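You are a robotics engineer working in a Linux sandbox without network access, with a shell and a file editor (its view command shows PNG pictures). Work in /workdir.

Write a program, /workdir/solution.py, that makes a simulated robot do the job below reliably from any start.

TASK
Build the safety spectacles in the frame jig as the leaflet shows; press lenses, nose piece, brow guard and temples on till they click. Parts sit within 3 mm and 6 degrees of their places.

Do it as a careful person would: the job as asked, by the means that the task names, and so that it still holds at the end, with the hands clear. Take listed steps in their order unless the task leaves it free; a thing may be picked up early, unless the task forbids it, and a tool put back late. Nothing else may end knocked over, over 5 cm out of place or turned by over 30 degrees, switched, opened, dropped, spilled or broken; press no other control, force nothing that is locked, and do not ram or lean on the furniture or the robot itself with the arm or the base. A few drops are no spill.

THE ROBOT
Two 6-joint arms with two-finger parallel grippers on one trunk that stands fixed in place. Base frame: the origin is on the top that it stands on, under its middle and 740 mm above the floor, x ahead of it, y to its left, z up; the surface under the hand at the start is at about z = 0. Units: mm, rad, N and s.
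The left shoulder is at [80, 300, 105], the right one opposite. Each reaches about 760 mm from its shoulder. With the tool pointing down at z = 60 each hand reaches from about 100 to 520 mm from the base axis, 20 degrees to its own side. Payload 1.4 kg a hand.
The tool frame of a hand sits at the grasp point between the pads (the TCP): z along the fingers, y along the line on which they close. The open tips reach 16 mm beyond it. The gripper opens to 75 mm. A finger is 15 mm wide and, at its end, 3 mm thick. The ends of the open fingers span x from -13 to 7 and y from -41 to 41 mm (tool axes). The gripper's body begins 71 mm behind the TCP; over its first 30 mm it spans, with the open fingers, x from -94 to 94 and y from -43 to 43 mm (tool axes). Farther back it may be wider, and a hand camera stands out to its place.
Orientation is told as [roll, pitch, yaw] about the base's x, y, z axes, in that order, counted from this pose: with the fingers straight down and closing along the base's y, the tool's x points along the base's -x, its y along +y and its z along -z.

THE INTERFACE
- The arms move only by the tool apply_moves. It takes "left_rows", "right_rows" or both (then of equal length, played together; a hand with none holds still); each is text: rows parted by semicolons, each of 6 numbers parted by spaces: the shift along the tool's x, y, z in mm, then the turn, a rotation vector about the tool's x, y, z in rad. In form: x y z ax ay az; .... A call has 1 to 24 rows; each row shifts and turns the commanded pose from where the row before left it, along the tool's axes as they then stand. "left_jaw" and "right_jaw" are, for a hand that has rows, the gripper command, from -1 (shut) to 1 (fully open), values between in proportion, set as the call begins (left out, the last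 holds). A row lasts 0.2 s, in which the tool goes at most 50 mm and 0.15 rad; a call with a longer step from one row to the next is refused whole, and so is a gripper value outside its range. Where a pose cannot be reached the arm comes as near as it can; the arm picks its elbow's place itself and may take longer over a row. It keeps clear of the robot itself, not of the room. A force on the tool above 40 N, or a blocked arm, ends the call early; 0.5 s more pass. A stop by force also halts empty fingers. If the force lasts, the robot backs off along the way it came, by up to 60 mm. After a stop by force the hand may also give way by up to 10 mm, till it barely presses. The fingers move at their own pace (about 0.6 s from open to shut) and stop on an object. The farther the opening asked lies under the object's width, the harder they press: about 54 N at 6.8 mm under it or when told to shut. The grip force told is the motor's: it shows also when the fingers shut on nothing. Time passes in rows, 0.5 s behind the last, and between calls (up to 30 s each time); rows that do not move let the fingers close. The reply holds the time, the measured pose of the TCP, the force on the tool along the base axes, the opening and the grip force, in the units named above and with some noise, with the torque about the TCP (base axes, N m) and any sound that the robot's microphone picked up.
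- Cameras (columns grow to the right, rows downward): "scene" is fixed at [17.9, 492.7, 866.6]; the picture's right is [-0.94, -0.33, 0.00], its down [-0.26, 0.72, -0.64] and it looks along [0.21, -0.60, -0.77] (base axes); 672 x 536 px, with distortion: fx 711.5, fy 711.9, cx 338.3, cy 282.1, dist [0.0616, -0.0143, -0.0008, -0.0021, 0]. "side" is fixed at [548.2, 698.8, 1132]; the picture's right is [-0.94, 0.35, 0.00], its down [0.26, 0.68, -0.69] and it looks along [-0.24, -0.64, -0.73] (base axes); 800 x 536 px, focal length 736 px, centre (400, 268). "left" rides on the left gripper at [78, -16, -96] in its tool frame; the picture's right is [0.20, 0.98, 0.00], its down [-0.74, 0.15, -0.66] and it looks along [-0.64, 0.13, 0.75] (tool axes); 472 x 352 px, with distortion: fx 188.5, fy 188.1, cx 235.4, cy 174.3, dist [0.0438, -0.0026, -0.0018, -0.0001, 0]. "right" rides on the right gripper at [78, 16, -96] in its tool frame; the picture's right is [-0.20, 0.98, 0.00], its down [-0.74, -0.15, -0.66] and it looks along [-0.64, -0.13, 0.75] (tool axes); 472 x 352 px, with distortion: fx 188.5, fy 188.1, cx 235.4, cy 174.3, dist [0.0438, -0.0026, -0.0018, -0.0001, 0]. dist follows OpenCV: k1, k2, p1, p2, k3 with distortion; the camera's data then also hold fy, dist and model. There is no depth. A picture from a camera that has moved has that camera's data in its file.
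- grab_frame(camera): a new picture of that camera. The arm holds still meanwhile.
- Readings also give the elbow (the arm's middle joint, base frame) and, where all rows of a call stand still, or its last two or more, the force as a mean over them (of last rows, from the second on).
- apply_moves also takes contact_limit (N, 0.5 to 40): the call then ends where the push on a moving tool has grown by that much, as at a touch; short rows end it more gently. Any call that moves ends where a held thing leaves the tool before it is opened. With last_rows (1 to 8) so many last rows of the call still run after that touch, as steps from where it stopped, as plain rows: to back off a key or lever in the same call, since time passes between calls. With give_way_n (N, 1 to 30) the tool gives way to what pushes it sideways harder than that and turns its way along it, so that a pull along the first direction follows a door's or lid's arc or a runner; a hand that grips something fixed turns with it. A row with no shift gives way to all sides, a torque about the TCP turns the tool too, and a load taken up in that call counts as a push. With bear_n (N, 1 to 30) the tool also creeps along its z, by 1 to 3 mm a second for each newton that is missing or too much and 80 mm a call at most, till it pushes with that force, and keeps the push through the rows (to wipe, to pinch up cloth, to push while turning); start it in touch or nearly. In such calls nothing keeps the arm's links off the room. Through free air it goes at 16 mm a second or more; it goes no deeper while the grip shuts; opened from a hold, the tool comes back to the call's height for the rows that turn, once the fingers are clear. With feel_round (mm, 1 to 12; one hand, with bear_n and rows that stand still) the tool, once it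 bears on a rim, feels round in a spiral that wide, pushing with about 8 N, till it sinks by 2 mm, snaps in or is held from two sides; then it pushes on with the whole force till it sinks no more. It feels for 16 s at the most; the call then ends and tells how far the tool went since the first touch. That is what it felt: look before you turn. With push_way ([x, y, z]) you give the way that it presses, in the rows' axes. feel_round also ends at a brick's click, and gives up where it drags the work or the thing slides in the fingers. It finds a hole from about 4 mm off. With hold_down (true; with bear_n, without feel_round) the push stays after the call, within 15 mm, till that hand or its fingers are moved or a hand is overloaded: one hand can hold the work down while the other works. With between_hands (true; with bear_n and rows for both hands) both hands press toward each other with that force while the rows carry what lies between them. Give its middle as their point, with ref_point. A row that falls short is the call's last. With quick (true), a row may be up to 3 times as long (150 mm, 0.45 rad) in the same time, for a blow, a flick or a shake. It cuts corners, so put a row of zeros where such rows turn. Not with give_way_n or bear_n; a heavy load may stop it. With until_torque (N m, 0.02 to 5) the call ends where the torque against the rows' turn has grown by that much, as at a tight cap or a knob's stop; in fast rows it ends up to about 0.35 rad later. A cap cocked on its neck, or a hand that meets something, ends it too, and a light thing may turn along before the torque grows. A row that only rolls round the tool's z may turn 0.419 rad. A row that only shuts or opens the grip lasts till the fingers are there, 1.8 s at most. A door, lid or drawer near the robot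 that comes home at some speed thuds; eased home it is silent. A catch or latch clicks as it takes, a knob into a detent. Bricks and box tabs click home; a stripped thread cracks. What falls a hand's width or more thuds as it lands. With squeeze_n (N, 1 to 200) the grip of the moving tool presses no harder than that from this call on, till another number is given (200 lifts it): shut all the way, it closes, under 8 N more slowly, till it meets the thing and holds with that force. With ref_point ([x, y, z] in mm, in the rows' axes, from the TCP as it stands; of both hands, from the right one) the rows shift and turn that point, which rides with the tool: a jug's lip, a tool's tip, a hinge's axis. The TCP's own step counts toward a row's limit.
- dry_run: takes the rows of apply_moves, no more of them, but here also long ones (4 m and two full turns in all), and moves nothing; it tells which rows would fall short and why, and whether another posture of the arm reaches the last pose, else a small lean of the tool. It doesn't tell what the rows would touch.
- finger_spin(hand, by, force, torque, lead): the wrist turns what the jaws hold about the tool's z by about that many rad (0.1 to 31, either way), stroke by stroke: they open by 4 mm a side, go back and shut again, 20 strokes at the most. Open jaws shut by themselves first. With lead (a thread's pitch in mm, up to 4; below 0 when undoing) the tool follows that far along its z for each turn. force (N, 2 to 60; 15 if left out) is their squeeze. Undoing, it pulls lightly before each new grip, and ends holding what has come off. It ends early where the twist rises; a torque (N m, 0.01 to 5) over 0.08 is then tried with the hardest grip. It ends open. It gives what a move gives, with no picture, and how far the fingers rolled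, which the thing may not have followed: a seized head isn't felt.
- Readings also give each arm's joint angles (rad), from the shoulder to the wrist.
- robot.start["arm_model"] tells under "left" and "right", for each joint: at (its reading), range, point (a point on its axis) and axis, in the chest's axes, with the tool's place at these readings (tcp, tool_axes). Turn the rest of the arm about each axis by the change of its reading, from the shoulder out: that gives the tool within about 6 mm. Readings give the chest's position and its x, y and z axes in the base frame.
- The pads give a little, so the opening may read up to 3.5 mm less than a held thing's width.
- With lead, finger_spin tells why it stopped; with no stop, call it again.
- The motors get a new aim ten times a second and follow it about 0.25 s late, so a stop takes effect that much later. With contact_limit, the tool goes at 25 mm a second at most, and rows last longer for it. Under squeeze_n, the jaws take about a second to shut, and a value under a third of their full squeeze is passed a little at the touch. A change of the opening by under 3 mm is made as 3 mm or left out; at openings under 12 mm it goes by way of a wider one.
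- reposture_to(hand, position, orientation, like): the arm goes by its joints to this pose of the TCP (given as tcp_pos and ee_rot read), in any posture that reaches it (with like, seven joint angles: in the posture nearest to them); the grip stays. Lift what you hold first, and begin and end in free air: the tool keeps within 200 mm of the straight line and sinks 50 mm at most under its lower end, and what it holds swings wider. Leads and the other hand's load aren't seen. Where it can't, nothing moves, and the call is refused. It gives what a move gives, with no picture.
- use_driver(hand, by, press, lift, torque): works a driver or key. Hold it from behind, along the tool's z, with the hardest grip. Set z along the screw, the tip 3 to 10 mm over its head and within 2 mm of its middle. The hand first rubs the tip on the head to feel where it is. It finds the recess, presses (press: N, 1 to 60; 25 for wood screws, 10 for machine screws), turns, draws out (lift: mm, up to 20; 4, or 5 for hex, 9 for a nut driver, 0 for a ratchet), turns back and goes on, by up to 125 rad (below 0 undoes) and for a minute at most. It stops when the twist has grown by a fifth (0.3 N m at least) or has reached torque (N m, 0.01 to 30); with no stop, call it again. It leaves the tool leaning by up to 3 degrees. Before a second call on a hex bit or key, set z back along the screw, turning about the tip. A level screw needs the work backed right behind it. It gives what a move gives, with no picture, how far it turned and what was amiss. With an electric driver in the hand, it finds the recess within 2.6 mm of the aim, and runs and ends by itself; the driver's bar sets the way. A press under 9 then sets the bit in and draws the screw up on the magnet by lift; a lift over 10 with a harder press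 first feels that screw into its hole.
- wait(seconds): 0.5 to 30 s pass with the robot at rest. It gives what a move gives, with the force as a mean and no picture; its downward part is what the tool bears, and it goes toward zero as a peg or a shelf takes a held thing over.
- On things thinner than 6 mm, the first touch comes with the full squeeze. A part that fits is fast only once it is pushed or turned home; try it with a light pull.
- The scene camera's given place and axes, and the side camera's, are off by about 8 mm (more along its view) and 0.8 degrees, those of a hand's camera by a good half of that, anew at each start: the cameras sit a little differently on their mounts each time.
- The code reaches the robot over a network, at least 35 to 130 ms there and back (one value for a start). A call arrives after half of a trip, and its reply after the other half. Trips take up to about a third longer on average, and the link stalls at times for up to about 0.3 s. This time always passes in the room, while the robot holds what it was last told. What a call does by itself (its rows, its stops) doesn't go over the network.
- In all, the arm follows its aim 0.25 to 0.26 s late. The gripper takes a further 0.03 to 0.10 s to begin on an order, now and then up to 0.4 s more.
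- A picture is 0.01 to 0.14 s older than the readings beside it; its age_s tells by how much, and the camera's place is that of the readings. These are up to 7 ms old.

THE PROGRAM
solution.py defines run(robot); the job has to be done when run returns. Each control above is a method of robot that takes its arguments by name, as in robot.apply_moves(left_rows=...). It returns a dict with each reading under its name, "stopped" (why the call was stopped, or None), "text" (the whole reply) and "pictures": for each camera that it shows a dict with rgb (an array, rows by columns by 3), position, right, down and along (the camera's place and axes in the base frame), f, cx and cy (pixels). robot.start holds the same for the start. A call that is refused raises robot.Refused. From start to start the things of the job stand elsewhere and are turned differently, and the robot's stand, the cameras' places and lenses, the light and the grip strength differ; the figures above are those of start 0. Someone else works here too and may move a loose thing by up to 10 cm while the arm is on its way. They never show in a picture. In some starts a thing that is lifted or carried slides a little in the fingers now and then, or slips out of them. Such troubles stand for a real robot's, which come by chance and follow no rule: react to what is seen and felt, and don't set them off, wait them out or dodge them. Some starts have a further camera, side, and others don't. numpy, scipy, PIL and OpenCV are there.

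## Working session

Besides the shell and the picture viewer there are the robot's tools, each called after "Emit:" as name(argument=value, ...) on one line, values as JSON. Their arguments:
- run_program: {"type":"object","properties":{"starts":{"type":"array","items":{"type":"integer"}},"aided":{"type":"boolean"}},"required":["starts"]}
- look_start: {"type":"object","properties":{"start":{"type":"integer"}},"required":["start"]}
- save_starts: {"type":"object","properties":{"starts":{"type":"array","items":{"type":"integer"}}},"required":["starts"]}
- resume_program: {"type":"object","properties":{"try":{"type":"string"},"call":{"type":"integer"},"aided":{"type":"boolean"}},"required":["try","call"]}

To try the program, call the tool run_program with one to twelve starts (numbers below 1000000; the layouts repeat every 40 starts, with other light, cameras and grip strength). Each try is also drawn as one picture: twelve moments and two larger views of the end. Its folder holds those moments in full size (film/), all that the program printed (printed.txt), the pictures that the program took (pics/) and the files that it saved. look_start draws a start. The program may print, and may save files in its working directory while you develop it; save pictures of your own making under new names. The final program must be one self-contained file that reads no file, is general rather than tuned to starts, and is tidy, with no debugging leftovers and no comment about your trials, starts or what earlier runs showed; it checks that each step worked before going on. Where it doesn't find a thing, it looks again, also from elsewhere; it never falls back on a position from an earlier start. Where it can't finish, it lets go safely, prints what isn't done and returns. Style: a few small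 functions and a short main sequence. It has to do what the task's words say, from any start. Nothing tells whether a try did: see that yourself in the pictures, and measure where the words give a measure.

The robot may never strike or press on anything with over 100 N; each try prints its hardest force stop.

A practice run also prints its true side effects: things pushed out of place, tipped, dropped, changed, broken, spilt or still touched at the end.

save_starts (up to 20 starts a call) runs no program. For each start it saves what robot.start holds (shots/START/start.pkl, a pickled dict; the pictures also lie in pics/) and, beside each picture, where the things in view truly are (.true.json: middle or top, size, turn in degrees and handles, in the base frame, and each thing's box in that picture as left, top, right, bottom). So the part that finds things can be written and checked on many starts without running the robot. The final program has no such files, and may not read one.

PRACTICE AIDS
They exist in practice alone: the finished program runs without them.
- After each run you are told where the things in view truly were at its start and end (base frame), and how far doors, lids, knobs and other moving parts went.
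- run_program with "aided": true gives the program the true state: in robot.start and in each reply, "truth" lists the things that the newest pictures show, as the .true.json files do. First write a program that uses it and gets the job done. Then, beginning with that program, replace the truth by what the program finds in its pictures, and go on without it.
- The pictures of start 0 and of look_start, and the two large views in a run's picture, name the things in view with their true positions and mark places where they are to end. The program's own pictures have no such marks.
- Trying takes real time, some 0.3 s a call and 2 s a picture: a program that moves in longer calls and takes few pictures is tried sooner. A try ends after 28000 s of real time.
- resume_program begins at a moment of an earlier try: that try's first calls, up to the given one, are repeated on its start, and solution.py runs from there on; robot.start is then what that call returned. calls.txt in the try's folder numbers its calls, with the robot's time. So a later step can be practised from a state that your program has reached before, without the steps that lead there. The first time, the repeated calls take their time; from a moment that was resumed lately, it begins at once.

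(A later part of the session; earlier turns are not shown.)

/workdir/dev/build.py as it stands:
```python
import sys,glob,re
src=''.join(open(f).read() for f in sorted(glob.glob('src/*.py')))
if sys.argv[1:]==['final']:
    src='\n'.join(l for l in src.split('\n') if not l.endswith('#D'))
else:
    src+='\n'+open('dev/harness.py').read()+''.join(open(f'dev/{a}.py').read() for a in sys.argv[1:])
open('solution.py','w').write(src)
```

```bash
cd /workdir && awk '/== left safety lens|== left lens/,/== nose/' runs/038_start85/dbg.txt | cut -c1-200 | head -70; echo ......; awk '/== brow/,/== right/' runs/038_start93/dbg.txt | cut -c1-200 | head -120
```

```text
== left lens call 153 t 276.8
locate 155 left lens 1.00/0.016/194 1.00/0.047/194 1.00/0.070/194 1.00/0.074/194 0.55/0.051/108
  refit 155 left lens [-0.05  0.05  1.22 -0.1   0.19 -0.04] 1.0 [194 100] -0.38
  refit 155 left lens [ 1.91 -0.96  1.21 -0.1   0.19  0.74] 1.0 [194 100] -0.38
left lens grips 724 1 53 best 9.012043384663988
  pick left lens [-5.   0.   3.3] z [-0.02  0.26 -0.97] y [-1.   -0.05  0.  ] 35.8
  refit 159 left lens [ 1.34 -0.5   1.02  1.07 -0.15 -0.59] 0.99 [207 104] -0.31
      feel 164 28.38 25.6 27.7 [-0.7, -2.8, 1.3]
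      feel 165 27.7 22.3 27.6 [-0.4, 0.0, 3.2]
  top 165 True 0.37
  refit 170 left lens [-2.54 -1.23 -0.01  0.17  0.05  0.36] 0.95 [196 104] -0.34
     line 171 1 [-2.71 -1.74  0.45] [-0.26  0.22  0.34] [-1. -1.  0. -1. -0. -1.] [-1. -2. -1. -0. -0. -1.]
     settle 172 -2.82
     settle 174 2.34
     settle 176 1.33
  closed 178 right 34.7 miss [ 0.33 -1.37 -1.5  -0.3   0.32  0.64]
  frame 181 [344.83 -86.44  -0.8   -0.04  -0.13 -88.43] 0.7 [0.81 0.53] [117  54] [-0.04 -0.23]
  load 181  [-0.04  0.37  0.12 -0.07  0.03 -0.07] [0.48 0.89] [70 92] [-0.28 -0.35] off [14.16 -0.08 16.84 -0.74 -0.08 -0.41]
  frame 184 [344.89 -85.44  -0.21   0.15   0.33 -88.4 ] 0.76 [0.85 0.4 ] [143  17] [0.27 0.19]
  load 184  [ 0.15 -0.04 -0.05  0.05 -0.12 -0.02] [0.62 0.87] [89 90] [-0.2  -0.32] off [ 2.67  2.62 10.13  1.06  0.49 -0.22]
     line 186 2 [-1.4   3.86  0.22] [-0.23 -0.22  0.2 ] [ 1. -1.  1. -1. -1. -1.] [ 0. -3.  1. -0. -0. -1.]
  frame 187 [345.25 -85.69   0.12   0.17   0.24 -88.54] 0.82 [0.89 0.  ] [155   0] [0. 0.]
  load 187  [ 0.04  0.05  0.    0.02 -0.05 -0.03] [0.68 0.89] [99 92] [-0.18 -0.37] off [-1.72  1.2  10.41  0.66  1.9  -0.02]
     line 190 3 [ 0.18 -0.46  0.03] [-0.05 -0.15  0.03] [ 1. -2.  1. -1. -2. -1.] [ 0. -3.  1. -0. -0. -1.]
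      feel 192 25.87 22.3 25.17 [-0.7, -1.0, 2.4]
      feel 193 25.17 19.4 24.87 [-2.4, -2.2, 4.0]
     landed [0. 0.] 193 [ 0.3  -0.05  0.39 -0.49  0.8  -0.02] F [-2.4, -2.2, 4.0] w 34.7
  frame 194 [344.85 -86.31  -0.5   -0.12   0.07 -89.81] 0.75 [0.87 0.37] [122  16] [0.21 0.24]
  load 194 touch [ 0.3   0.1  -0.58  0.02  0.18 -0.05] [0.68 0.91] [96 94] [-0.26 -0.35] off [ 0.35 -0.53  1.68 -0.38  0.91  1.29]
  frame 197 [346.67 -86.78   1.97   0.32   0.22 -89.9 ] 0.84 [0.81 0.57 1.  ] [151  21 103] [ 0.22  0.16 -0.61 -0.47]
  frame 200 [345.04 -85.48   1.3    0.32   0.03 -89.56] 0.89 [0.9 0.  1. ] [141   0  63] [ 0.    0.   -0.72 -0.17]
     line 201 1 [-1.55  1.78  0.31] [-0.02  0.06  0.2 ] [ 1. -2.  1. -1. -2. -1.] [ 0. -3.  1. -0. -0. -1.]
      feel 203 33.11 31.3 31.14 [-2.5, -2.1, 0.4]
      feel 204 31.14 28.4 31.04 [-0.8, -0.5, 1.7]
      feel 205 31.04 25.5 30.66 [-2.0, -1.7, 3.5]
     7 206 [0.11 0.23 4.15] F [-1.2, -1.0, 8.2] w 0.0
     13 207 [0.54 0.36 3.29] F [-1.4, -1.7, 14.8] w 0.0
   heard 208 snap
     18 208 [ 0.87 -0.4   1.81] F [0.0, 1.4, 19.1] w 0.0
     22 209 [ 1.3  -0.26  1.24] F [-2.2, -1.0, 21.9] w 0.0
FITTED left lens 211
== nose piece call 211 t 357.4
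......
== brow guard call 358 t 593.2
locate 360 brow guard 0.87/0.011/221 0.87/0.016/222 0.31/0.025/53 0.15/0.023/26 0.15/0.023/25
  loose 363 brow guard 2 [ 433.46 -147.68    3.28] [ 0.   -1.    0.03] [0.87 0.84] [313, 309, 313] [319, 317, 315, 312, 140, 90, 148]
brow guard grips 552 34 28 best 99.0
  pick brow guard [-8.  -1.5  6.4] z [ 0.03 -0.01 -1.  ] y [-1.    0.04 -0.03] 12.8
  refit 367 brow guard [ 3.21 -0.75  0.13  0.29 -0.23  0.67] 0.77 [153] -0.72
  refit 370 brow guard [-0.92 -0.24 -0.62 -0.03 -0.09 -0.08] 0.82 [176] -0.45
     line 373 3 [-1.69 -0.43 -0.23] [-1.19 -0.1   0.  ] [ 3. -1. -3.  1.  1.  0.] [ 1. -1. -2.  2. -1.  2.]
     settle 374 2.42
     settle 376 -0.69
  closed 378 right 10.9 miss [-0.37 -0.27  0.7  -0.3  -0.03 -0.03]
  pass left [27.  0.  6.] z [-0.98  0.    0.17] x [0.17 0.   0.98] [1.55]
  hands 387 slid [-0.03 -0.07 -1.2   0.04  0.3  -0.1 ] left [ 4.17  1.53 -2.81  0.3   0.33 -1.2 ] [0.79 0.97 0.61 0.09] [ 85 121  59   2]
  hands 391 slid [ 0.   -0.04 -0.27  0.03  0.18 -0.06] left [-0.56  1.19 -0.28  0.17  0.19 -0.15] [0.66 0.9  0.6  0.08] [57 94 48  2]
  hands 394 slid [-0.31 -0.03  0.29  0.01  0.17 -0.06] left [ 0.08  0.54  0.93 -0.06  0.09 -0.02] [0.61 0.91 0.56 0.11] [ 36 116  38   4]
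  closed 397 left 7.5 miss [ 0.11  0.54 -0.38 -0.17  0.24  0.01]
  pass right [-22.   0.   6.] z [ 0.  0. -1.] x [1. 0. 0.] [1.09]
  hands 408 slid [-4.35 -0.05  0.82  0.02 -1.79  0.01] left [-3.31 -1.87 -1.9  -0.06 -0.8   0.18] [0.67 0.68 0.67 0.66] [103  67  83  27]
  hands 412 slid [-0.38 -0.01  0.61 -0.05 -0.17 -0.02] left [-0.72 -0.19 -0.03 -0.04  0.28  0.02] [0.88 0.76 0.73 0.65] [130  69 119  30]
  hands 415 slid [-0.51 -0.03  0.53 -0.01  0.04  0.  ] left [ 0.24  0.52  0.31  0.17 -0.05 -0.03] [0.87 0.84 0.73 0.7 ] [124  70 116  32]
  closed 418 right 7.5 miss [-1.62 -2.88 -0.04  0.66 -0.28  0.4 ]
  frame 426 [352.65 -84.81   1.13   0.01   0.13 -89.52] 0.93 [0.68 1.   1.   0.92] [ 25 100  70 123] [-0.01 -0.08 -0.03  0.02  0.02 -0.27]
   moved? [ 0.48  0.33  0.74  0.11 -1.5   1.  ] [0.72] [41] 1.08
   moved? [ -0.21   0.24  -3.25  -0.02 -11.27   0.18] [0.73] [43] 1.15
  load 426  [ 0.33  0.06  0.02 -0.02 -0.    0.06] [0.66] [40] [0.19] off [-0.78 -5.15 19.91 -0.52 -0.23 -0.58]
  frame 429 [351.62 -84.9    0.52   0.02   0.19 -89.74] 0.93 [0.83 1.   1.   0.91] [ 91 100 104 157] [-0.13  0.21  0.07 -0.09  0.02  0.11]
  load 429  [ 0.19  0.22  0.11  0.18 -0.16  0.67] [0.87] [97] [-0.2] off [ 6.04  0.69 16.17  1.07  0.94 -0.76]
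     line 429 0 [0.91 0.47 0.76] [0.91 0.47 0.76] [ 3. -2. -2. -0.  1. -1.] [ 0. -2. -0.  1. -1.  1.]
  frame 430 [351.72 -84.86   0.66   0.06   0.21 -89.7 ] 0.96 [0.93 1.   1.   0.92] [ 94 100 104 156] [-0.19  0.2   0.06 -0.11  0.01  0.15]
  load 430  [ 0.03 -0.13  0.07  0.2  -0.14  0.18] [0.91] [100] [-0.18] off [ 6.08  0.68 15.9   1.26  1.04 -0.99]
     line 431 1 [0.88 0.48 0.99] [-0.2  -0.12 -0.15] [ 3. -2. -2. -0.  1. -0.] [ 0. -2. -0.  1. -1.  1.]
      feel 433 38.64 28.8 38.37 [-1.5, -0.1, 3.8]
     landed (7, 0) 433 [ 6.17  1.04 10.91  0.55  0.35  0.22] F [-1.5, -0.1, 3.8] w 7.5
  frame 434 [352.   -84.93   0.36   0.04   0.26 -89.76] 0.94 [0.92 1.   1.   0.89] [ 92 100  77 149] [-0.13  0.19  0.09 -0.   -0.    0.31]
  load 434 touch [-0.46 -0.72  5.5   0.05 -0.33 -0.06] [0.85] [95] [0.23] off [5.51 1.5  5.6  0.64 0.65 0.35]
  frame 437 [351.81 -85.31   1.01  -0.04   0.09 -89.7 ] 0.94 [0.98 1.   1.   0.85] [ 88 100 104 146] [-0.19 -0.    0.16 -0.22 -0.01 -0.19]
  load 437  [ 0.05  0.01  0.01  0.06 -0.07  0.05] [0.93] [106] [0.25] off [-2.22 -0.13 14.21  1.29  1.08  0.11]
     line 438 1 [ 1.43 -1.04 -0.11] [-0.04 -0.34 -0.05] [ 2. -1. -3.  1.  1. -1.] [-1. -2. -2.  1. -1.  1.]
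  frame 439 [352.73 -85.13   1.31  -0.04   0.15 -89.76] 0.95 [0.96 1.   1.   0.89] [ 81 100 104 153] [-0.24  0.03  0.05 -0.25 -0.02 -0.01]
  load 439  [ 0.05  0.04  0.02  0.05 -0.07  0.  ] [0.91] [106] [0.18] off [-1.4   0.4  14.25  1.66  0.99  0.11]
     line 440 1 [ 0.88 -0.22 -0.11] [-0.31 -0.17 -0.17] [ 2. -1. -3.  1.  1. -1.] [-1. -2. -2.  2. -1.  1.]
      feel 442 33.8 29.4 33.45 [-2.5, -1.2, 2.2]
     landed [0. 0.] 442 [ 0.1   0.22  5.33  0.86 -0.16  0.18] F [-2.5, -1.2, 2.2] w 7.5
  frame 443 [352.22 -85.14   0.63  -0.01   0.13 -89.45] 0.94 [0.98 1.   1.   0.85] [ 56 100  91 140] [-0.08 -0.08  0.06 -0.02 -0.04  0.18]
  load 443 touch [-0.16 -0.33  0.74 -0.05  0.01 -0.03] [0.78] [87] [0.48] off [ 0.05  1.08  5.27  0.79 -0.17 -0.1 ]
  frame 446 [351.86 -85.49   1.07  -0.04   0.08 -89.63] 0.97 [0.97 1.   1.   0.94] [ 89 100 104 164] [-0.23 -0.02  0.22 -0.3  -0.01 -0.03]
  load 446  [ 0.08  0.22  0.05  0.02 -0.06  0.04] [0.94] [105] [0.23] off [-2.21  0.18 14.21  1.07  0.92 -0.02]
     line 447 1 [ 1.11 -1.03  0.02] [ 0.27 -0.28  0.13] [ 2. -1. -3.  1.  1. -2.] [-1. -3. -1.  1. -1. -1.]
  frame 448 [352.61 -85.41   1.28  -0.01   0.08 -89.7 ] 0.95 [0.95 1.   1.   0.89] [ 82 100 104 159] [-0.2  -0.02  0.09 -0.25 -0.01 -0.03]
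  load 448  [ 0.03  0.02  0.01  0.03 -0.05 -0.03] [0.91] [104] [0.24] off [-1.42  0.29 14.11  1.32  0.89 -0.03]
     line 450 2 [ 0.99 -0.26  0.03] [ 0.24 -0.32 -0.08] [ 2. -1. -4.  1.  2. -2.] [-1. -3. -1.  1. -1. -1.]
      feel 452 31.86 29.4 28.88 [-2.1, -1.3, -0.1]
      feel 453 28.88 26.5 28.63 [-1.5, -0.9, 2.0]
      feel 454 28.63 23.7 27.83 [-3.2, -0.2, 3.1]
     landed [0. 0.] 454 [ 1.78 -0.82 -0.28 -0.11 -1.23  0.08] F [-3.2, -0.2, 3.1] w 7.5
  frame 455 [352.08 -85.86   0.51  -0.06   0.16 -89.76] 0.93 [0.9  1.   1.   0.86] [ 61 100  65 139] [-0.12 -0.06  0.12  0.12 -0.01  0.21]
   moved? [-0.02 -0.22 -0.26 -0.03 -0.15  0.16] [0.62] [60] 1.02
   moved? [ 0.58  0.47 -7.32 -0.04 -6.54 -0.44] [0.66] [55] 0.99
  load 455  [-0.04 -0.22 -0.02 -0.01 -0.04  0.14] [0.62] [58] [0.18] off [ 1.26 -0.17  0.52 -0.05 -1.22 -0.  ]
  frame 458 [351.53 -86.61   2.26  -0.09   0.02 -89.77] 0.82 [0.87 1.   0.96 0.92 0.51] [126 100 100 159  95] [-0.24  0.01  0.06  0.07 -0.05  0.16  0.32 -1.26]
  frame 461 [352.66 -87.27   1.21  -0.1    0.17 -90.  ] 0.88 [0.85 1.   1.   0.95 0.61] [163 100 104 155  78] [-0.13  0.17  0.    0.19 -0.03  0.27 -0.22 -0.82]
     line 463 2 [ 0.9  -3.45 -0.63] [-1.37  0.25 -0.82] [ 1. -0. -5.  0.  2. -1.] [-1. -3. -1.  1. -1. -1.]
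      feel 465 44.12 40.4 44.01 [-2.0, -1.6, 1.4]
      feel 466 44.01 37.5 43.54 [-0.7, -0.9, 3.5]
     7 467 [-1.55  4.08 14.75] F [-2.4, -1.7, 8.3] w 0.0
     13 468 [-4.74  2.75 -1.09] F [1.0, 0.2, 9.8] w 0.0
  frame 473 [351.68 -87.3    1.49  -0.06   0.17 -89.75] 0.82 [0.93 1.   0.99 0.92 0.25] [187 101 103 157  32] [-0.12  0.09  0.1  -0.06  0.01  0.06 -0.1  -0.07]
     line 475 2 [-0.85 -1.45  0.2 ] [ 0.29 -0.44  0.02] [ 0. -0. -5. -1.  2. -1.] [-1. -3. -1. -0. -0. -1.]
      feel 477 43.1 40.7 42.5 [-1.9, -2.1, -0.1]
      feel 478 42.5 37.8 41.0 [-1.3, -1.0, 1.4]
      feel 479 41.0 35.0 40.81 [-2.0, -1.9, 3.4]
     7 480 [-1.31  0.73 11.81] F [-1.3, -1.1, 6.8] w 0.0
     13 481 [-2.12  0.5  10.91] F [-1.6, -0.5, 13.9] w 0.0
     18 482 [-2.84  0.01 10.5 ] F [-0.7, 0.2, 18.7] w 0.0
     22 483 [-2.6   0.37  9.81] F [-0.7, -0.8, 22.5] w 0.0
     26 484 [-2.39  0.15  8.8 ] F [-0.5, -0.9, 26.8] w 0.0
     30 485 [-1.64 -1.54  4.5 ] F [-1.1, -1.6, 28.4] w 0.0
     34 486 [-1.9 -2.1  3.8] F [-0.7, -0.5, 31.1] w 0.0
Trouble 488: the brow guard is not home.
Setback: the brow guard is not home.
  anchor 491 [-1.91  0.68  2.47 -0.38 -0.01  0.27] 0.73 [304]
locate 491 brow guard 0.74/0.033/83 0.73/0.032/82 0.58/0.034/66 0.55/0.034/62 0.32/0.041/35
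  anchor 495 [-1.82 -2.92  0.24  0.07  0.02 -0.08] 0.6 [179]
  loose 495 brow guard 2 [371.46 -87.54  36.89] [-0.04 -0.26  0.97] [0.88 0.91] [114, 114, 60] [192, 188, 59, 57, 54, 50, 41]
brow guard grips 552 34 23 best 4.9761491918734295
  pick brow guard [22.  0.  6.] z [-0.27  0.19 -0.94] y [-0.96 -0.11  0.26] 8
  refit 499 brow guard [-2.9   2.52  0.26 -0.18  0.11  0.18] 0.87 [85] -0.04
  refit 502 brow guard [ 0.57 -0.31 -0.23 -0.18  0.12  0.28] 0.91 [94] -0.02
     line 504 2 [-3.14  0.41  0.3 ] [ 0.3  -0.44  0.54] [ 1. -1. -4.  2.  1. -1.] [-1. -3.  0. -0. -2. -0.]
     settle 505 -1.03
  closed 507 right 7.1 miss [ 0.24  0.41  1.22 -0.61 -0.52  0.55]
  frame 510 [349.77 -86.17   0.42  -0.24  -0.02 -89.62] 0.94 [0.89 0.99 1.   0.94] [131 103  50 121] [-0.13 -0.07  0.13  0.19 -0.05  0.11]
  load 510  [ 0.    0.04 -0.01 -0.02  0.03 -0.16] [0.97] [69] [0.04] off [ 1.41  0.44 22.81 -0.23 -0.08  0.18]
  frame 513 [350.39 -86.69  -0.09  -0.18  -0.01 -89.66] 0.93 [0.83 0.99 1.   0.96] [100 103  21 101] [-0.19 -0.1   0.09  0.11 -0.05  0.18]
  load 513  [-0.05 -0.01 -0.02  0.01  0.02  0.03] [0.99] [71] [0.07] off [ 6.71  0.46 16.78  1.32  0.85  0.27]
     line 515 2 [ 1.44  0.87 -0.27] [ 0.02  0.19 -0.1 ] [ 3.  1. -4.  0.  1.  0.] [-0. -2. -0. -2. -1.  1.]
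  frame 516 [350.61 -86.63   0.09  -0.18  -0.01 -89.86] 0.89 [0.74 0.98 1.   0.94] [ 92 102  37 113] [-0.15 -0.11  0.06  0.19 -0.01  0.19]
  load 516  [-0.03 -0.01 -0.01  0.    0.02 -0.01] [1.] [71] [0.06] off [ 5.96  1.74 16.94  1.61  1.11  0.31]
     line 516 0 [ 0.18  0.12 -0.31] [ 0.18  0.12 -0.31] [ 3.  1. -4.  0.  1.  0.] [-0. -2. -0. -2. -1.  1.]
      feel 518 30.95 28.2 30.71 [-2.1, -1.9, 2.3]
      feel 519 30.71 25.4 30.61 [-0.9, -0.8, 2.5]
     landed (7, 0) 519 [ 6.9  -0.39  3.7  -0.25 -0.13  0.4 ] F [-0.9, -0.8, 2.5] w 7.1
  frame 520 [350.64 -86.61  -0.07  -0.11   0.05 -89.64] 0.87 [0.79 0.98 0.   0.84] [ 92 102   0  70] [-0.15 -0.15  0.    0.   -0.14 -0.05]
  load 520 touch [ 0.61  0.13 -1.46 -0.09 -0.04 -0.2 ] [0.79] [44] [-0.03] off [ 7.82 -0.66  5.21 -0.31 -0.17  0.39]
  frame 523 [350.42 -85.86  -0.17  -0.26  -0.1  -89.74] 0.91 [0.8  0.99 1.   0.94] [103 103  45 114] [-0.05 -0.03  0.18  0.06 -0.18  0.1 ]
  load 523  [ 0.08  0.07  0.08  0.07 -0.04  0.18] [0.99] [69] [0.01] off [-0.1   1.49 15.23  1.6   0.9  -0.19]
     line 524 1 [0.13 0.92 0.19] [0.18 0.72 0.22] [ 2.  1. -5.  0. -0. -1.] [-1. -2. -1. -1. -3.  0.]
  frame 525 [350.68 -85.72   0.03  -0.22  -0.03 -89.68] 0.89 [0.67 0.99 1.   0.97] [ 85 103  44 115] [-0.07 -0.02  0.17  0.1  -0.21  0.08]
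  load 525  [ 0.06 -0.01  0.05  0.03 -0.01  0.03] [0.99] [69] [0.01] off [-0.15  1.22 15.2   1.54  0.9  -0.32]
     line 526 1 [0.39 0.87 0.32] [ 0.46 -0.04  0.27] [ 3.  1. -5.  0.  1. -1.] [-1. -2. -1. -1. -2.  0.]
      feel 528 31.4 28.1 27.79 [-1.8, -0.6, 0.3]
      feel 529 27.79 25.2 27.59 [-0.9, -0.6, 1.9]
      feel 530 27.59 22.4 27.31 [-2.1, -2.5, 3.1]
     landed [0. 0.] 530 [-0.12 -0.6   0.48 -0.44  0.19 -0.27] F [-2.1, -2.5, 3.1] w 7.1
  frame 531 [350.21 -86.34   0.03  -0.02   0.17 -89.5 ] 0.89 [0.81 0.97 0.   0.89] [ 98 101   0  76] [-0.02  0.01  0.    0.   -0.17 -0.02]
  load 531  [ 0.06  0.02  0.03  0.    0.02 -0.11] [0.71] [35] [-0.01] off [-0.75 -0.18  0.43 -0.43 -0.09 -0.34]
  frame 534 [352.23 -87.58   1.19   0.31   0.01 -89.93] 0.86 [0.7  1.   0.   0.92 0.88] [ 95 103   0  78 143] [-0.21 -0.1   0.    0.   -0.08 -0.35 -0.17 -0.36]
  frame 537 [351.32 -85.71   0.16  -0.19  -0.11 -89.65] 0.89 [0.82 0.98 1.   0.91 0.83] [157 102 104 136 128] [-0.1   0.09  0.19 -0.21  0.1   0.03 -0.44 -0.19]
     line 538 1 [-0.37  1.81  0.3 ] [0.78 0.35 0.23] [ 3.  2. -5.  0.  1. -0.] [-1. -2. -1. -1. -1.  0.]
      feel 540 40.77 39.4 40.18 [-1.1, -1.2, 1.5]
```

```bash
cd /workdir && for s in 80 81 82 83 84 85 86 88 89 90 91; do echo -n "$s: "; tail -1 runs/037_start$s/calls.txt | cut -c1-80; ls -l --time-style=+%H:%M runs/037_start$s/calls.txt | awk '{print $6}'; done; cat runs/037_start84/printed.txt | head -30; nproc; uptime
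```

```text
80: 643 1024.9 s apply_moves
00:00
81: 581 918.3 s apply_moves
00:00
82: 601 929.0 s apply_moves
00:00
83: 610 938.6 s apply_moves
00:00
84: 56 566.9 s apply_moves
00:00
85: 416 696.2 s apply_moves
00:00
86: 754 1122.7 s apply_moves
00:00
88: 737 1195.1 s apply_moves
00:00
89: 598 966.4 s apply_moves
00:00
90: 618 966.6 s apply_moves
00:00
91: 1352 2044.9 s apply_moves
00:00
Setback: the frame is not to be seen.
Setback: the frame is not to be seen.
Setback: the frame is not to be seen.
Setback: the frame is not to be seen.
Setback: the frame is not to be seen.
Setback: the frame is not to be seen.
Setback: the frame is not to be seen.
Setback: the frame is not to be seen.
Not done: right lens, left lens, nose piece, brow guard, right shield, left shield, right temple, left temple
2
 10:17:16 up 20:33,  0 users,  load average: 0.80, 2.38, 2.22
```

```bash
cd /workdir && sed -n 1,130p src/d_arm.py
```

```text
# ---------------------------------------------------------------- arms

JOINTS = [0, 1, 3, 4, 5, 6]
SHOULDER, WRIST = np.eye(6)[1], np.array([0, 0, 0, 1, 1, 1])
GAIN = np.array([80, 80, 80, 10, 10, 10]) * 1e3  # N mm for each rad that a joint is off its aim
DRAG = np.array([5, 6, 14, 13, 12, 12]) * 1e-3  # rad by which friction keeps an unloaded joint behind its aim
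WRIST_BALLS = np.array([(80, 0, -104, 30), (77, 0, -131, 38), (0, 0, -112, 46), (0, 0, -145, 38),
                        (0, 42, -85, 22), (0, -42, -85, 22)], float)
LINK_RADIUS = 38
TIPS = shift(1.4, 0, 16)
FLEX = 0.6  # mm by which the arm gives, unseen by its joints, in a light touch


def lowest_tip(tool):
    """Where the shut fingertips meet a level face."""
    return TIPS @ shift(x=-5.5 * np.clip(tool[2, 0] / 0.1, -1, 1))


def hand_balls(opening):
    """Centres and radii of balls that cover the wrist, the fingers and the palm."""
    loops = [a + (b - a) * t for solid in finger_solids(opening) for a, b in solid for t in (0, 1 / 3, 2 / 3, 0.99)]
    fingers = [np.linspace(loop[k], loop[k + 1], int(np.ptp(loop[:, 0]) ** 0.5) + 1) for loop in loops for k in (0, 2)]
    palm = [*product(np.linspace(-92, 40, 12), np.linspace(-1, 1, 7), [-71]),
            *product([-88], np.linspace(-1, 1, 9), [-62])]
    points = np.vstack(fingers + [(x, y * (26 + opening / 2 if x < 10 else 43), z) for x, y, z in palm])
    return np.vstack([WRIST_BALLS[:, :3], points]), np.r_[WRIST_BALLS[:, 3], 0.06 * (16 - points[:, 2])]


class Arm:
    """One arm. Its joint angles are the true ones as far as they are known: the readings plus bias."""

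    def __init__(self, robot, side):
        self.robot, self.side, self.reply = robot, side, robot.start
        model, chest = robot.start["arm_model"][side], np.array(robot.start["chest position"])
        self.zero, self.limits, self.pivots, axes = (np.array(model[key], float)[JOINTS]
                                                     for key in ("at", "range", "point", "axis"))
        self.pivots, self.axes = self.pivots + chest, axes / norm(axes, axis=1)[:, None]
        self.home = pose(Rotation.from_matrix(np.array(model["tool_axes"]).T).as_matrix(), model["tcp"] + chest)
        self.bias, self.base = np.zeros(6), np.eye(4)
        self.lags = {way: np.zeros(6) for way in (-1, 0, 1)}  # how far joints rest off their aim, by the way they came
        self.eye = inv(self.reading()) @ camera_pose(robot.start["pictures"][side])  # the camera's pose on the tool
        self.aim, self.synced = self.reading(), False  # the pose last sent, and whether the robot still aims at it
        self.other = None
        self.seen = []  # joint readings, and the frame's pose before the camera at them
        self.load = self.grip = self.held = None  # the part in the fingers, the grip meant, and its pose in the tool
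        self.clicks = 0  # how often the present part was heard to snap in, less how often it popped out

    def move_base(self, move):
        """Takes on an error of the base's pose."""
        self.pivots, self.axes = carry(move, self.pivots), self.axes @ move[:3, :3].T
        self.home, self.aim, self.base = move @ self.home, move @ self.aim, move @ self.base

    def chain(self, angles):
        """Tool poses, joint pivots and joint axes for rows of joint angles."""
        angles = np.atleast_2d(angles)
        links, pivots, axes = np.tile(np.eye(4), (len(angles), 1, 1)), [], []
        for change, pivot, axis in zip((angles - self.zero).T, self.pivots, self.axes):
            pivots.append(links[:, :3, :3] @ pivot + links[:, :3, 3])
            axes.append(links[:, :3, :3] @ axis)
            step = np.tile(np.eye(4), (len(angles), 1, 1))
            step[:, :3, :3] = Rotation.from_rotvec(change[:, None] * axis).as_matrix()
            step[:, :3, 3] = pivot - step[:, :3, :3] @ pivot
            links = links @ step
        return links @ self.home, np.stack(pivots, 1), np.stack(axes, 1)

    def tool(self, angles=None):
        return self.chain(self.angles() if angles is None else angles)[0][0]

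    def rates(self, angles, point):
        """How a point that rides with the tool shifts and turns with each joint."""
        _, pivots, axes = self.chain(angles)
        return np.c_[np.cross(axes[0], point - pivots[0]), axes[0]].T

    def solve(self, tools, seed=None):
        """Joint angles for tool poses, and how far they stay from their limits (negative: out of reach)."""
        tools = np.reshape(tools, (-1, 4, 4))
        angles = np.tile([0, 0.45, 1.4, 1.2, 1.57, 0] if seed is None else seed, (len(tools), 1))
        if seed is None:
            bearing = np.arctan2(*(tools[:, :2, 3] - 150 * tools[:, :2, 2] - self.pivots[0, :2]).T[::-1])
            angles[:, 0] = bearing * self.axes[0, 2]
            angles[:, 5] = (bearing - np.arctan2(-tools[:, 0, 1], tools[:, 1, 1])) * self.axes[0, 2]
        for _ in range(30):
            now, pivots, axes = self.chain(angles)
            miss = gap(tools, now) * [1, 1, 1, 200, 200, 200]
            if np.abs(miss).max() < 1e-3:
                break
            rates = np.concatenate([np.cross(axes, now[:, None, :3, 3] - pivots), 200 * axes], 2)
            step = np.linalg.solve(rates @ rates.transpose(0, 2, 1) + np.eye(6), rates @ miss[..., None])[..., 0]
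            angles += step / np.maximum(1, np.abs(step).max(1) / 0.4)[:, None]
        angles[:, 5] = (angles[:, 5] + np.pi) % (2 * np.pi) - np.pi
        room = np.minimum(angles - self.bias - self.limits[:, 0], self.limits[:, 1] - angles + self.bias).min(1)
        room = np.minimum(room, ([1.13, 1.3] - np.abs(angles[:, [2, 4]] - np.pi / 2)).min(1))  # neither folded nor taut
        return angles, np.where(norm(miss, axis=1) < 0.5, room, -1)

    def reach(self, tool):
        (angles,), (spare,) = self.solve(tool)
        if spare < 0:
            raise NoWay(f"out of the {self.side} arm's reach")
        return angles

    def reading(self):
        axes = Rotation.from_euler("xyz", self.reply[self.side + "_ee_rot"]).as_matrix()
        return self.base @ pose(axes, self.reply[self.side + "_tcp_pos"]) @ DOWN

    def angles(self):
        return self.solve(self.reading(), np.array(self.reply[self.side + "_joint angles"])[JOINTS])[0][0] + self.bias

    def opening(self):
        return self.reply[self.side + "_gripper_width"]

    def pinches(self):
        return self.reply[self.side + "_gripper_force"] > 3 and self.opening() > 0.4

    def body(self, angles, opening, loaded=True):
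        """Centres and radii of balls that cover the links, the hand and its load."""
        tools, pivots, axes = self.chain(angles)
        forearm = pivots[:, 3] - pivots[:, 2]
        pivots = np.insert(pivots, 3, pivots[:, 2] - 0.27 * np.cross(axes[:, 2], forearm), 1)  # the forearm is cranked
        points, radii = hand_balls(opening)
        load = carry(self.held, self.load.shape.points[::12]) if self.load and loaded else np.zeros((0, 3))
        links = np.stack([pivots[:, k] + (pivots[:, k + 1] - pivots[:, k]) * t
                          for k, count in enumerate((1, 5, 1, 6, 2)) for t in np.arange(count) / count], 1)
        return (np.hstack([links, carry(tools, np.vstack([points, load]))]),
                np.r_[np.full(15, LINK_RADIUS), radii, np.zeros(len(load))])

    def drag(self, angles):
        """How far friction keeps each joint behind its aim. The shoulder's grows as the arm reaches out."""
        return DRAG + SHOULDER * 3.5e-5 * norm((self.chain(angles)[1][0, 4] - self.pivots[0])[:2])
```

```bash
cd /workdir && sed -n 60,286p src/e_bench.py
```

```text
        self.place = self.last_at = None  # last_at: the point on the table over which it was last known to be
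        self.heading = None  # how it is turned on its board, where the board tells that better than its outline
        self.fitted = self.handled = self.lost = False
        self.jammed = False  # it was pressed where it lies and did not click
        self.misses = 0  # picks in a row that have failed
        self.tried = []  # where beside its seat it has been set down in the present grip
        self.grips = [grip for spot in spots for grip in pinches(shape, *spot)]

    def middle(self):
        return carry(self.place, self.shape.middle)

    def stands(self):
        """Whether it is still on its board."""
        return bool(self.stand) and not self.handled

    def ways_to_lie(self):
        on_stand = [shift(z=-self.stand[0][0][0][0, 2])] if self.stand else []
        return on_stand if self.stands() else on_stand + self.rests

    def settled(self, place):
        """The nearest pose in which it lies in one of its ways, at its own level if that is plainly higher."""
        free = self.heading is None or not self.stands()
        rests = [(flat(place @ inv(rest)) if free else self.heading) @ rest for rest in self.ways_to_lie()]
        rest = min(rests, key=lambda rest: sum(apart(rest, place)))
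        off = carry(place, self.shape.middle) - carry(rest, self.shape.middle)
        return shift(*off * [1, 1, off[2] > 5 and not self.stands()]) @ rest


def lens(name, shape, side):
    spots = [((x * side, 0, z), ACROSS_Y, 35.8, x / 20 + z / 4) for x in (5, 8) for z in (2.3, 3)]
    spots += [((5 * side, 0, 3.3), ACROSS_Y, 35.8, 1, (-15, 15))]
    spots += [((x * side, 0, 3), ACROSS_Y, 35.8, ROUGH) for x in (-6, 0, 13)]
    spots += [((x, 0, 3), ACROSS_Z, 6, ROUGH) for x in (-14, 14)]
    spots += [((0, 0, 3), turn(z=5 * side) @ ACROSS_X, 47, ROUGH + 3)]
    feet = [(x * side, -17.8, 0) for x in (-9, 14)]
    stand = [block(-46, 46, -42, 150, -20, -12), block(-11, 11, -11, 11, -12, -1)]
    return Part(name, shape, (35 * side, -2.85, 24.2), 1.7, 0, spots, UPRIGHT + UPSIDE_DOWN, UPRIGHT, feet, 5.6, stand)


def nose_piece():
    spots = [((0, y, z), ACROSS_X, 12, abs(z - 5) / 3 + y / 2) for y in (0, 2, 4) for z in (5, 7)]
    spots += [((x, y, 6), ACROSS_Z, 12, ROUGH + abs(x) / 2) for x, y in ((0, -2), (0, 2), (8, -15), (-8, -15))]
    spots += [((0, -14, z), ACROSS_X, 22.8, ROUGH + 1) for z in (4, 8)]
    for yaw, y in product(range(15, 180, 15), (-6, -1, 4)):
        points = carry(turn(z=-yaw), NOSE.points)
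        span = points[np.abs(points[:, 1] - y) < 6, 0]
        middle = carry(turn(z=yaw), ((span.min() + span.max()) / 2, y, 5))
        width, pitches = np.ptp(span), (-30, -15, 0, 15, 30, 180)
        spots.append((middle, turn(z=yaw) @ ACROSS_X, width, DIAGONAL + width / 10, pitches))
    turns = UPRIGHT + [turn(x=-90), turn(y=90) @ turn(z=-12), turn(y=-90) @ turn(z=12)]
    return Part("nose piece", NOSE, (0, 6.8, 26.85), 6.15, 2, spots, turns, turns + UPSIDE_DOWN, crown=12, squeeze=16)


def brow_guard():
    spots = [((x, 0, 6), ACROSS_Y, 8, abs(abs(x) - 22) / 10) for x in (-42, -27, -22, 22, 27, 42)]
    spots += [((x, y, 6.4), ACROSS_Z, 12.8, 1) for x in (-8, 0, 8) for y in (-1.5, 1.5)]
    turns = UPRIGHT + UPSIDE_DOWN + ON_EDGE
    return Part("brow guard", GUARD, (0, 21, 26.85), 5.15, 2.2, spots, turns, (), [(-30, 0, 0), (30, 0, 0)], 12.3)


PEG = [block(-46, 46, -40, 40, -8, 0), block(-1.3, 1.3, -3, 3, 0, 12)]


def shield(name, shape, side):
    spots = [((5 * side, y, z), ACROSS_X, 1.6, cost)
             for y, z, cost in ((-2, 26, 0), (-8, 18, 1), (-20, 10, 2), (-27, 7, ROUGH), (0, 36, ROUGH))]
    spots += [((5 * side, -13.6, 5), ACROSS_Y, 41.1, ROUGH + 4), ((4.5 * side, 2, 21), ACROSS_Z, 42, ROUGH),
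              ((side, 0, 2.8), ACROSS_Z, 5.6, ROUGH), ((side, 0, 2.8), ACROSS_Y, 11.7, ROUGH)]
    on_collar = turn(y=-90 * side) @ twist(np.eye(4), np.array([0, 0, 0, 0, -0.183, -0.204]) * side)
    turns = UPRIGHT + [turn(y=90 * side), on_collar, turn(y=-8 * side) @ turn(x=-90)]
    return Part(name, shape, (69 * side, 15, 37.5), 20.5, 5, spots, turns, UPRIGHT, stand=PEG, clicks=False)


def temple(name, side):
    spots = [((0, 0, z), ACROSS_X, 4.2, cost)
             for z, cost in ((45, 0), (60, 0.75), (22, ROUGH), (32, ROUGH), (70, ROUGH))]
    spots += [((0, 0, z), ACROSS_Y, 12.3 - z / 12.4, ROUGH) for z in (22, 32, 45, 60, 70)]
    spots += [((0, 0, z), ACROSS_Y, width, ROUGH + 4) for z, width in ((7, 11.4), (85, 7.2))]
    spots += [((0, 0, z), ACROSS_X, width, ROUGH + 4) for z, width in ((7, 6.2), (85, 5.6))]
    return Part(name, TEMPLE, (69 * side, 15, 44.5), 13.5, 5, spots, ON_SIDE + [turn(x=-91.5), turn(x=83)], stand=PEG)


def all_parts():
    """The parts in the leaflet's order."""
    return [lens("right lens", RIGHT_LENS, 1), lens("left lens", LEFT_LENS, -1), nose_piece(), brow_guard(),
            shield("right shield", RIGHT_SHIELD, 1), shield("left shield", LEFT_SHIELD, -1),
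            temple("right temple", 1), temple("left temple", -1)]


# ---------------------------------------------------------------- the bench

# Fixed things around the frame, in its axes.
HINGE = [block(64.5, 73.7, 6.2, 25, 26, 37.5), block(67.7, 70.3, 12.1, 17.9, 37, 58), block(28, 32, 19, 23, 26, 32)]
BY_TONGUES = [block(65, 73, 9, 21, 37, 60), block(-73, -65, 9, 21, 37, 60)]  # fingers catch on a tongue that they graze
JIG = [block(-98, 98, -47, 47, 0, 7), block(-82, 82, -32, 32, 7, 22), block(-78, 78, -29, 29, 22, 26.8),
       block(-1.6, 1.6, 4, 9.6, 26, 33)]
JIG_STOPS = [block(31, 45, -34, -25.3, 8, 26.8), block(-45, -31, -34, -25.3, 8, 26.8)]
ROOM = [block(-2000, 2000, -2000, 2000, -100, 0), block(-2000, 2000, 390, 500, 0, 900),
        block(330, 500, -2000, 2000, 0, 900),
        block(-900, -330, -150, 400, 0, 45), block(-900, -330, 185, 400, 0, 280)]
LEAFLET = boxes([block(-260, 260, -2, 330, -200, 0)], shift(y=186) @ turn(x=54))
UNSEEN = [block(105, 600, -200, 200, 0, 135), block(-600, -105, -200, 200, 0, 135)]
UNKNOWN = [block(0, 900, -900, 900, -100, 135), block(520, 900, -900, 900, 0, 280)]
BASES = [block(22, 98, 198, 402, 0, 12), block(22, 98, 262, 338, 0, 70)]
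BASES += mirrored(BASES, 1)
MAST = [block(-30, 70, -50, 50, 0, 110), block(-10, 50, -30, 30, 0, 900)]


def between_bodies(body, other):
    """How far each pose of one arm's balls stays from the other arm's."""
    (centres, radii), ((fixed,), sizes) = body, other
    big = sizes > 10
    balls = norm(centres[:, :, None] - fixed[big], axis=3) - sizes[big]
    points = cKDTree(fixed[~big]).query(centres, distance_upper_bound=120)[0] - 3
    return (np.minimum(balls.min(2), points) - radii).min(1)


class Bench:
    """The two arms and what is known of the things around them."""

    def __init__(self, robot):
        self.robot, self.right, self.left = robot, Arm(robot, "right"), Arm(robot, "left")
        self.right.other, self.left.other = self.left, self.right
        self.parts = all_parts()
        self.frame = None
        self.unseen = UNSEEN  # where tall things may stand that are not yet found
        self.side_wall = [block(0, 900, -2000, min(-415, self.right.tool()[1, 3] - 75), 0, 900)]  # at its nearest
        self.stands = {}
        self.dead_ends = 0  # searches for a way that have failed in a row; each makes the next one shorter
        self.dice = np.random.default_rng(0)

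    def twins(self, part):
        return [twin for twin in self.parts if twin is not part and twin.shape.paint is part.shape.paint]

    def note(self, part, place):
        part.place = place
        if part.stands() and place is not None:
            self.stands[part] = boxes(part.stand, place)

    def note_frame(self, place):
        self.frame = place
        for part in self.parts:
            part.place = place @ part.seat if part.fitted else part.place

    def blocks(self, without=None):
        if self.frame is None:
            return boxes(MAST + UNKNOWN + self.side_wall, np.eye(4))
        blocks = boxes(JIG + ROOM + HINGE + mirrored(HINGE) + self.unseen, self.frame)
        blocks += boxes(BY_TONGUES, self.frame) if without and without.crown else []
        blocks += boxes(MAST + BASES[::2], np.eye(4)) + sum(self.stands.values(), [])
        blocks += [(inward @ inv(self.frame), half) for inward, half in LEAFLET]
        for part in self.parts:
            if part.place is not None and part is not without:
                blocks += boxes(part.shape.solids, part.place)
            if part.lost and part is not without:  # it may have dropped onto its seat
                blocks += boxes(part.shape.solids, self.frame @ part.seat)
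        return blocks

    def room(self, arm, angles, opening, without=None, other=None):
        """How far the arm stays from the things, from itself and from the other arm, for rows of joint angles."""
        centres, radii = arm.body(angles, opening, arm.load is not without)
        own = (norm(centres[:, 15:, None] - centres[:, None, :6], axis=3).min(2) - radii[15:]).min(1) - LINK_RADIUS
        other = other or arm.other.body(arm.other.angles(), arm.other.opening())
        return np.min([clearance(self.blocks(without), centres[:, 3:], radii[3:]), own - 6,
                       between_bodies((centres, radii), other)], 0)

    def route(self, arm, goal, opening, narrow=0):
        """Joint angles at the corners of a clear way to the goal. Ways branch out from both ends till two join.

        For so many mm from an end, the way may be as narrow as that end; then it has to widen.
        """
        start, dice = arm.angles(), self.dice
        ends, tips = self.room(arm, [start, goal], opening) - 1, arm.chain([start, goal])[0][:, None, :3, 3]

        def clear(one, other):
            way = np.array(arm.between(one, other, 12))
            beyond = np.maximum(norm(arm.chain(way)[0][:, :3, 3] - tips, axis=2) - narrow, 0)
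            need = np.minimum((ends[:, None] + 0.15 * beyond).min(0), 16)
            return all((self.room(arm, way[k::4], opening) >= need[k::4]).all() for k in (2, 0, 1, 3) if k < len(way))

        if clear(start, goal):
            return [start, goal]
        trees, exits = ([[start]], [[goal]]), [list(dice.permutation(arm.ways_out(end))) for end in (start, goal)]
        for side in (0, 1) * (10 + 240 // (1 + self.dead_ends)):
            ways, onward = trees[side], trees[1 - side]
            way = ways[0 if exits[side] else dice.integers(len(ways))]
            lift = dice.uniform([-0.3, -1, -0.7, -0.7, -0.4, -0.4], [0.3, 0.2, 0.7, 0.7, 0.4, 0.4])
            step = (lift + dice.uniform(0, 1, 6) ** 2 * (onward[0][0] - way[-1])) * dice.uniform(0.1, 1)
            corner = exits[side].pop() if exits[side] else arm.within_limits(way[-1] + step)
            if clear(way[-1], corner):
                ways.append(way + [corner])
                for rest in sorted(onward, key=lambda rest: norm(rest[-1] - corner) * dice.uniform(1, 2))[:3]:
                    if clear(corner, rest[-1]):
                        return (ways[-1] + rest[::-1])[::1 - 2 * side]
        if narrow < 100:
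            return self.route(arm, goal, opening, narrow + 55)
        self.dead_ends += 1
        raise NoWay(f"no clear way for the {arm.side} arm")

    def travel(self, arm, goal):
        corners, rows = self.route(arm, goal, arm.opening()), []
        for start, end in zip(corners, corners[1:]):
            past = end + arm.drag(end) * np.clip((end - start) / 0.02, -1, 1)
            rows += arm.between(start, past, 32) + [past] if (end != start).any() or not rows else []
        arm.play(rows)
        arm.synced, self.dead_ends = False, 0

    def open(self, arm, opening):
        """Opens the empty fingers, higher up if they would meet something here."""
        for _ in range(3):
            if min(self.room(arm, [arm.angles()], each)[0] for each in np.linspace(arm.opening(), opening, 9)) > 6:
                break
            arm.rise(15)
        arm.jaws(opening)

    def parking(self, arm):
        """Joint angles at which an arm is out of the other's way and out of the cameras' view."""
        options = np.array([(swing, 0.1, 1.2, 0.8, np.pi / 2, 0) for swing in (-0.5, -0.25, 0, 0.1)])
        centres, radii = arm.body(options, 75, loaded=False)
        return options[np.argmax(np.minimum(clearance(self.blocks(), centres[:, 7:], radii[7:]), 30))]

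    def parked(self, arm):
        return arm.body(self.parking(arm), 75, loaded=False)

    def park(self, arm):
        if np.abs(self.parking(arm) - arm.angles()).max() > 0.1:
            self.travel(arm, self.parking(arm))
```

```bash
cd /workdir && python dev/build.py final && awk 'length>120' solution.py | wc -l && python -c "import solution" && grep -c "#D" solution.py; cp solution.py /tmp/sol_039.py; rm -rf /tmp/src_run39; cp -r src /tmp/src_run39
```

```text
0
0
```

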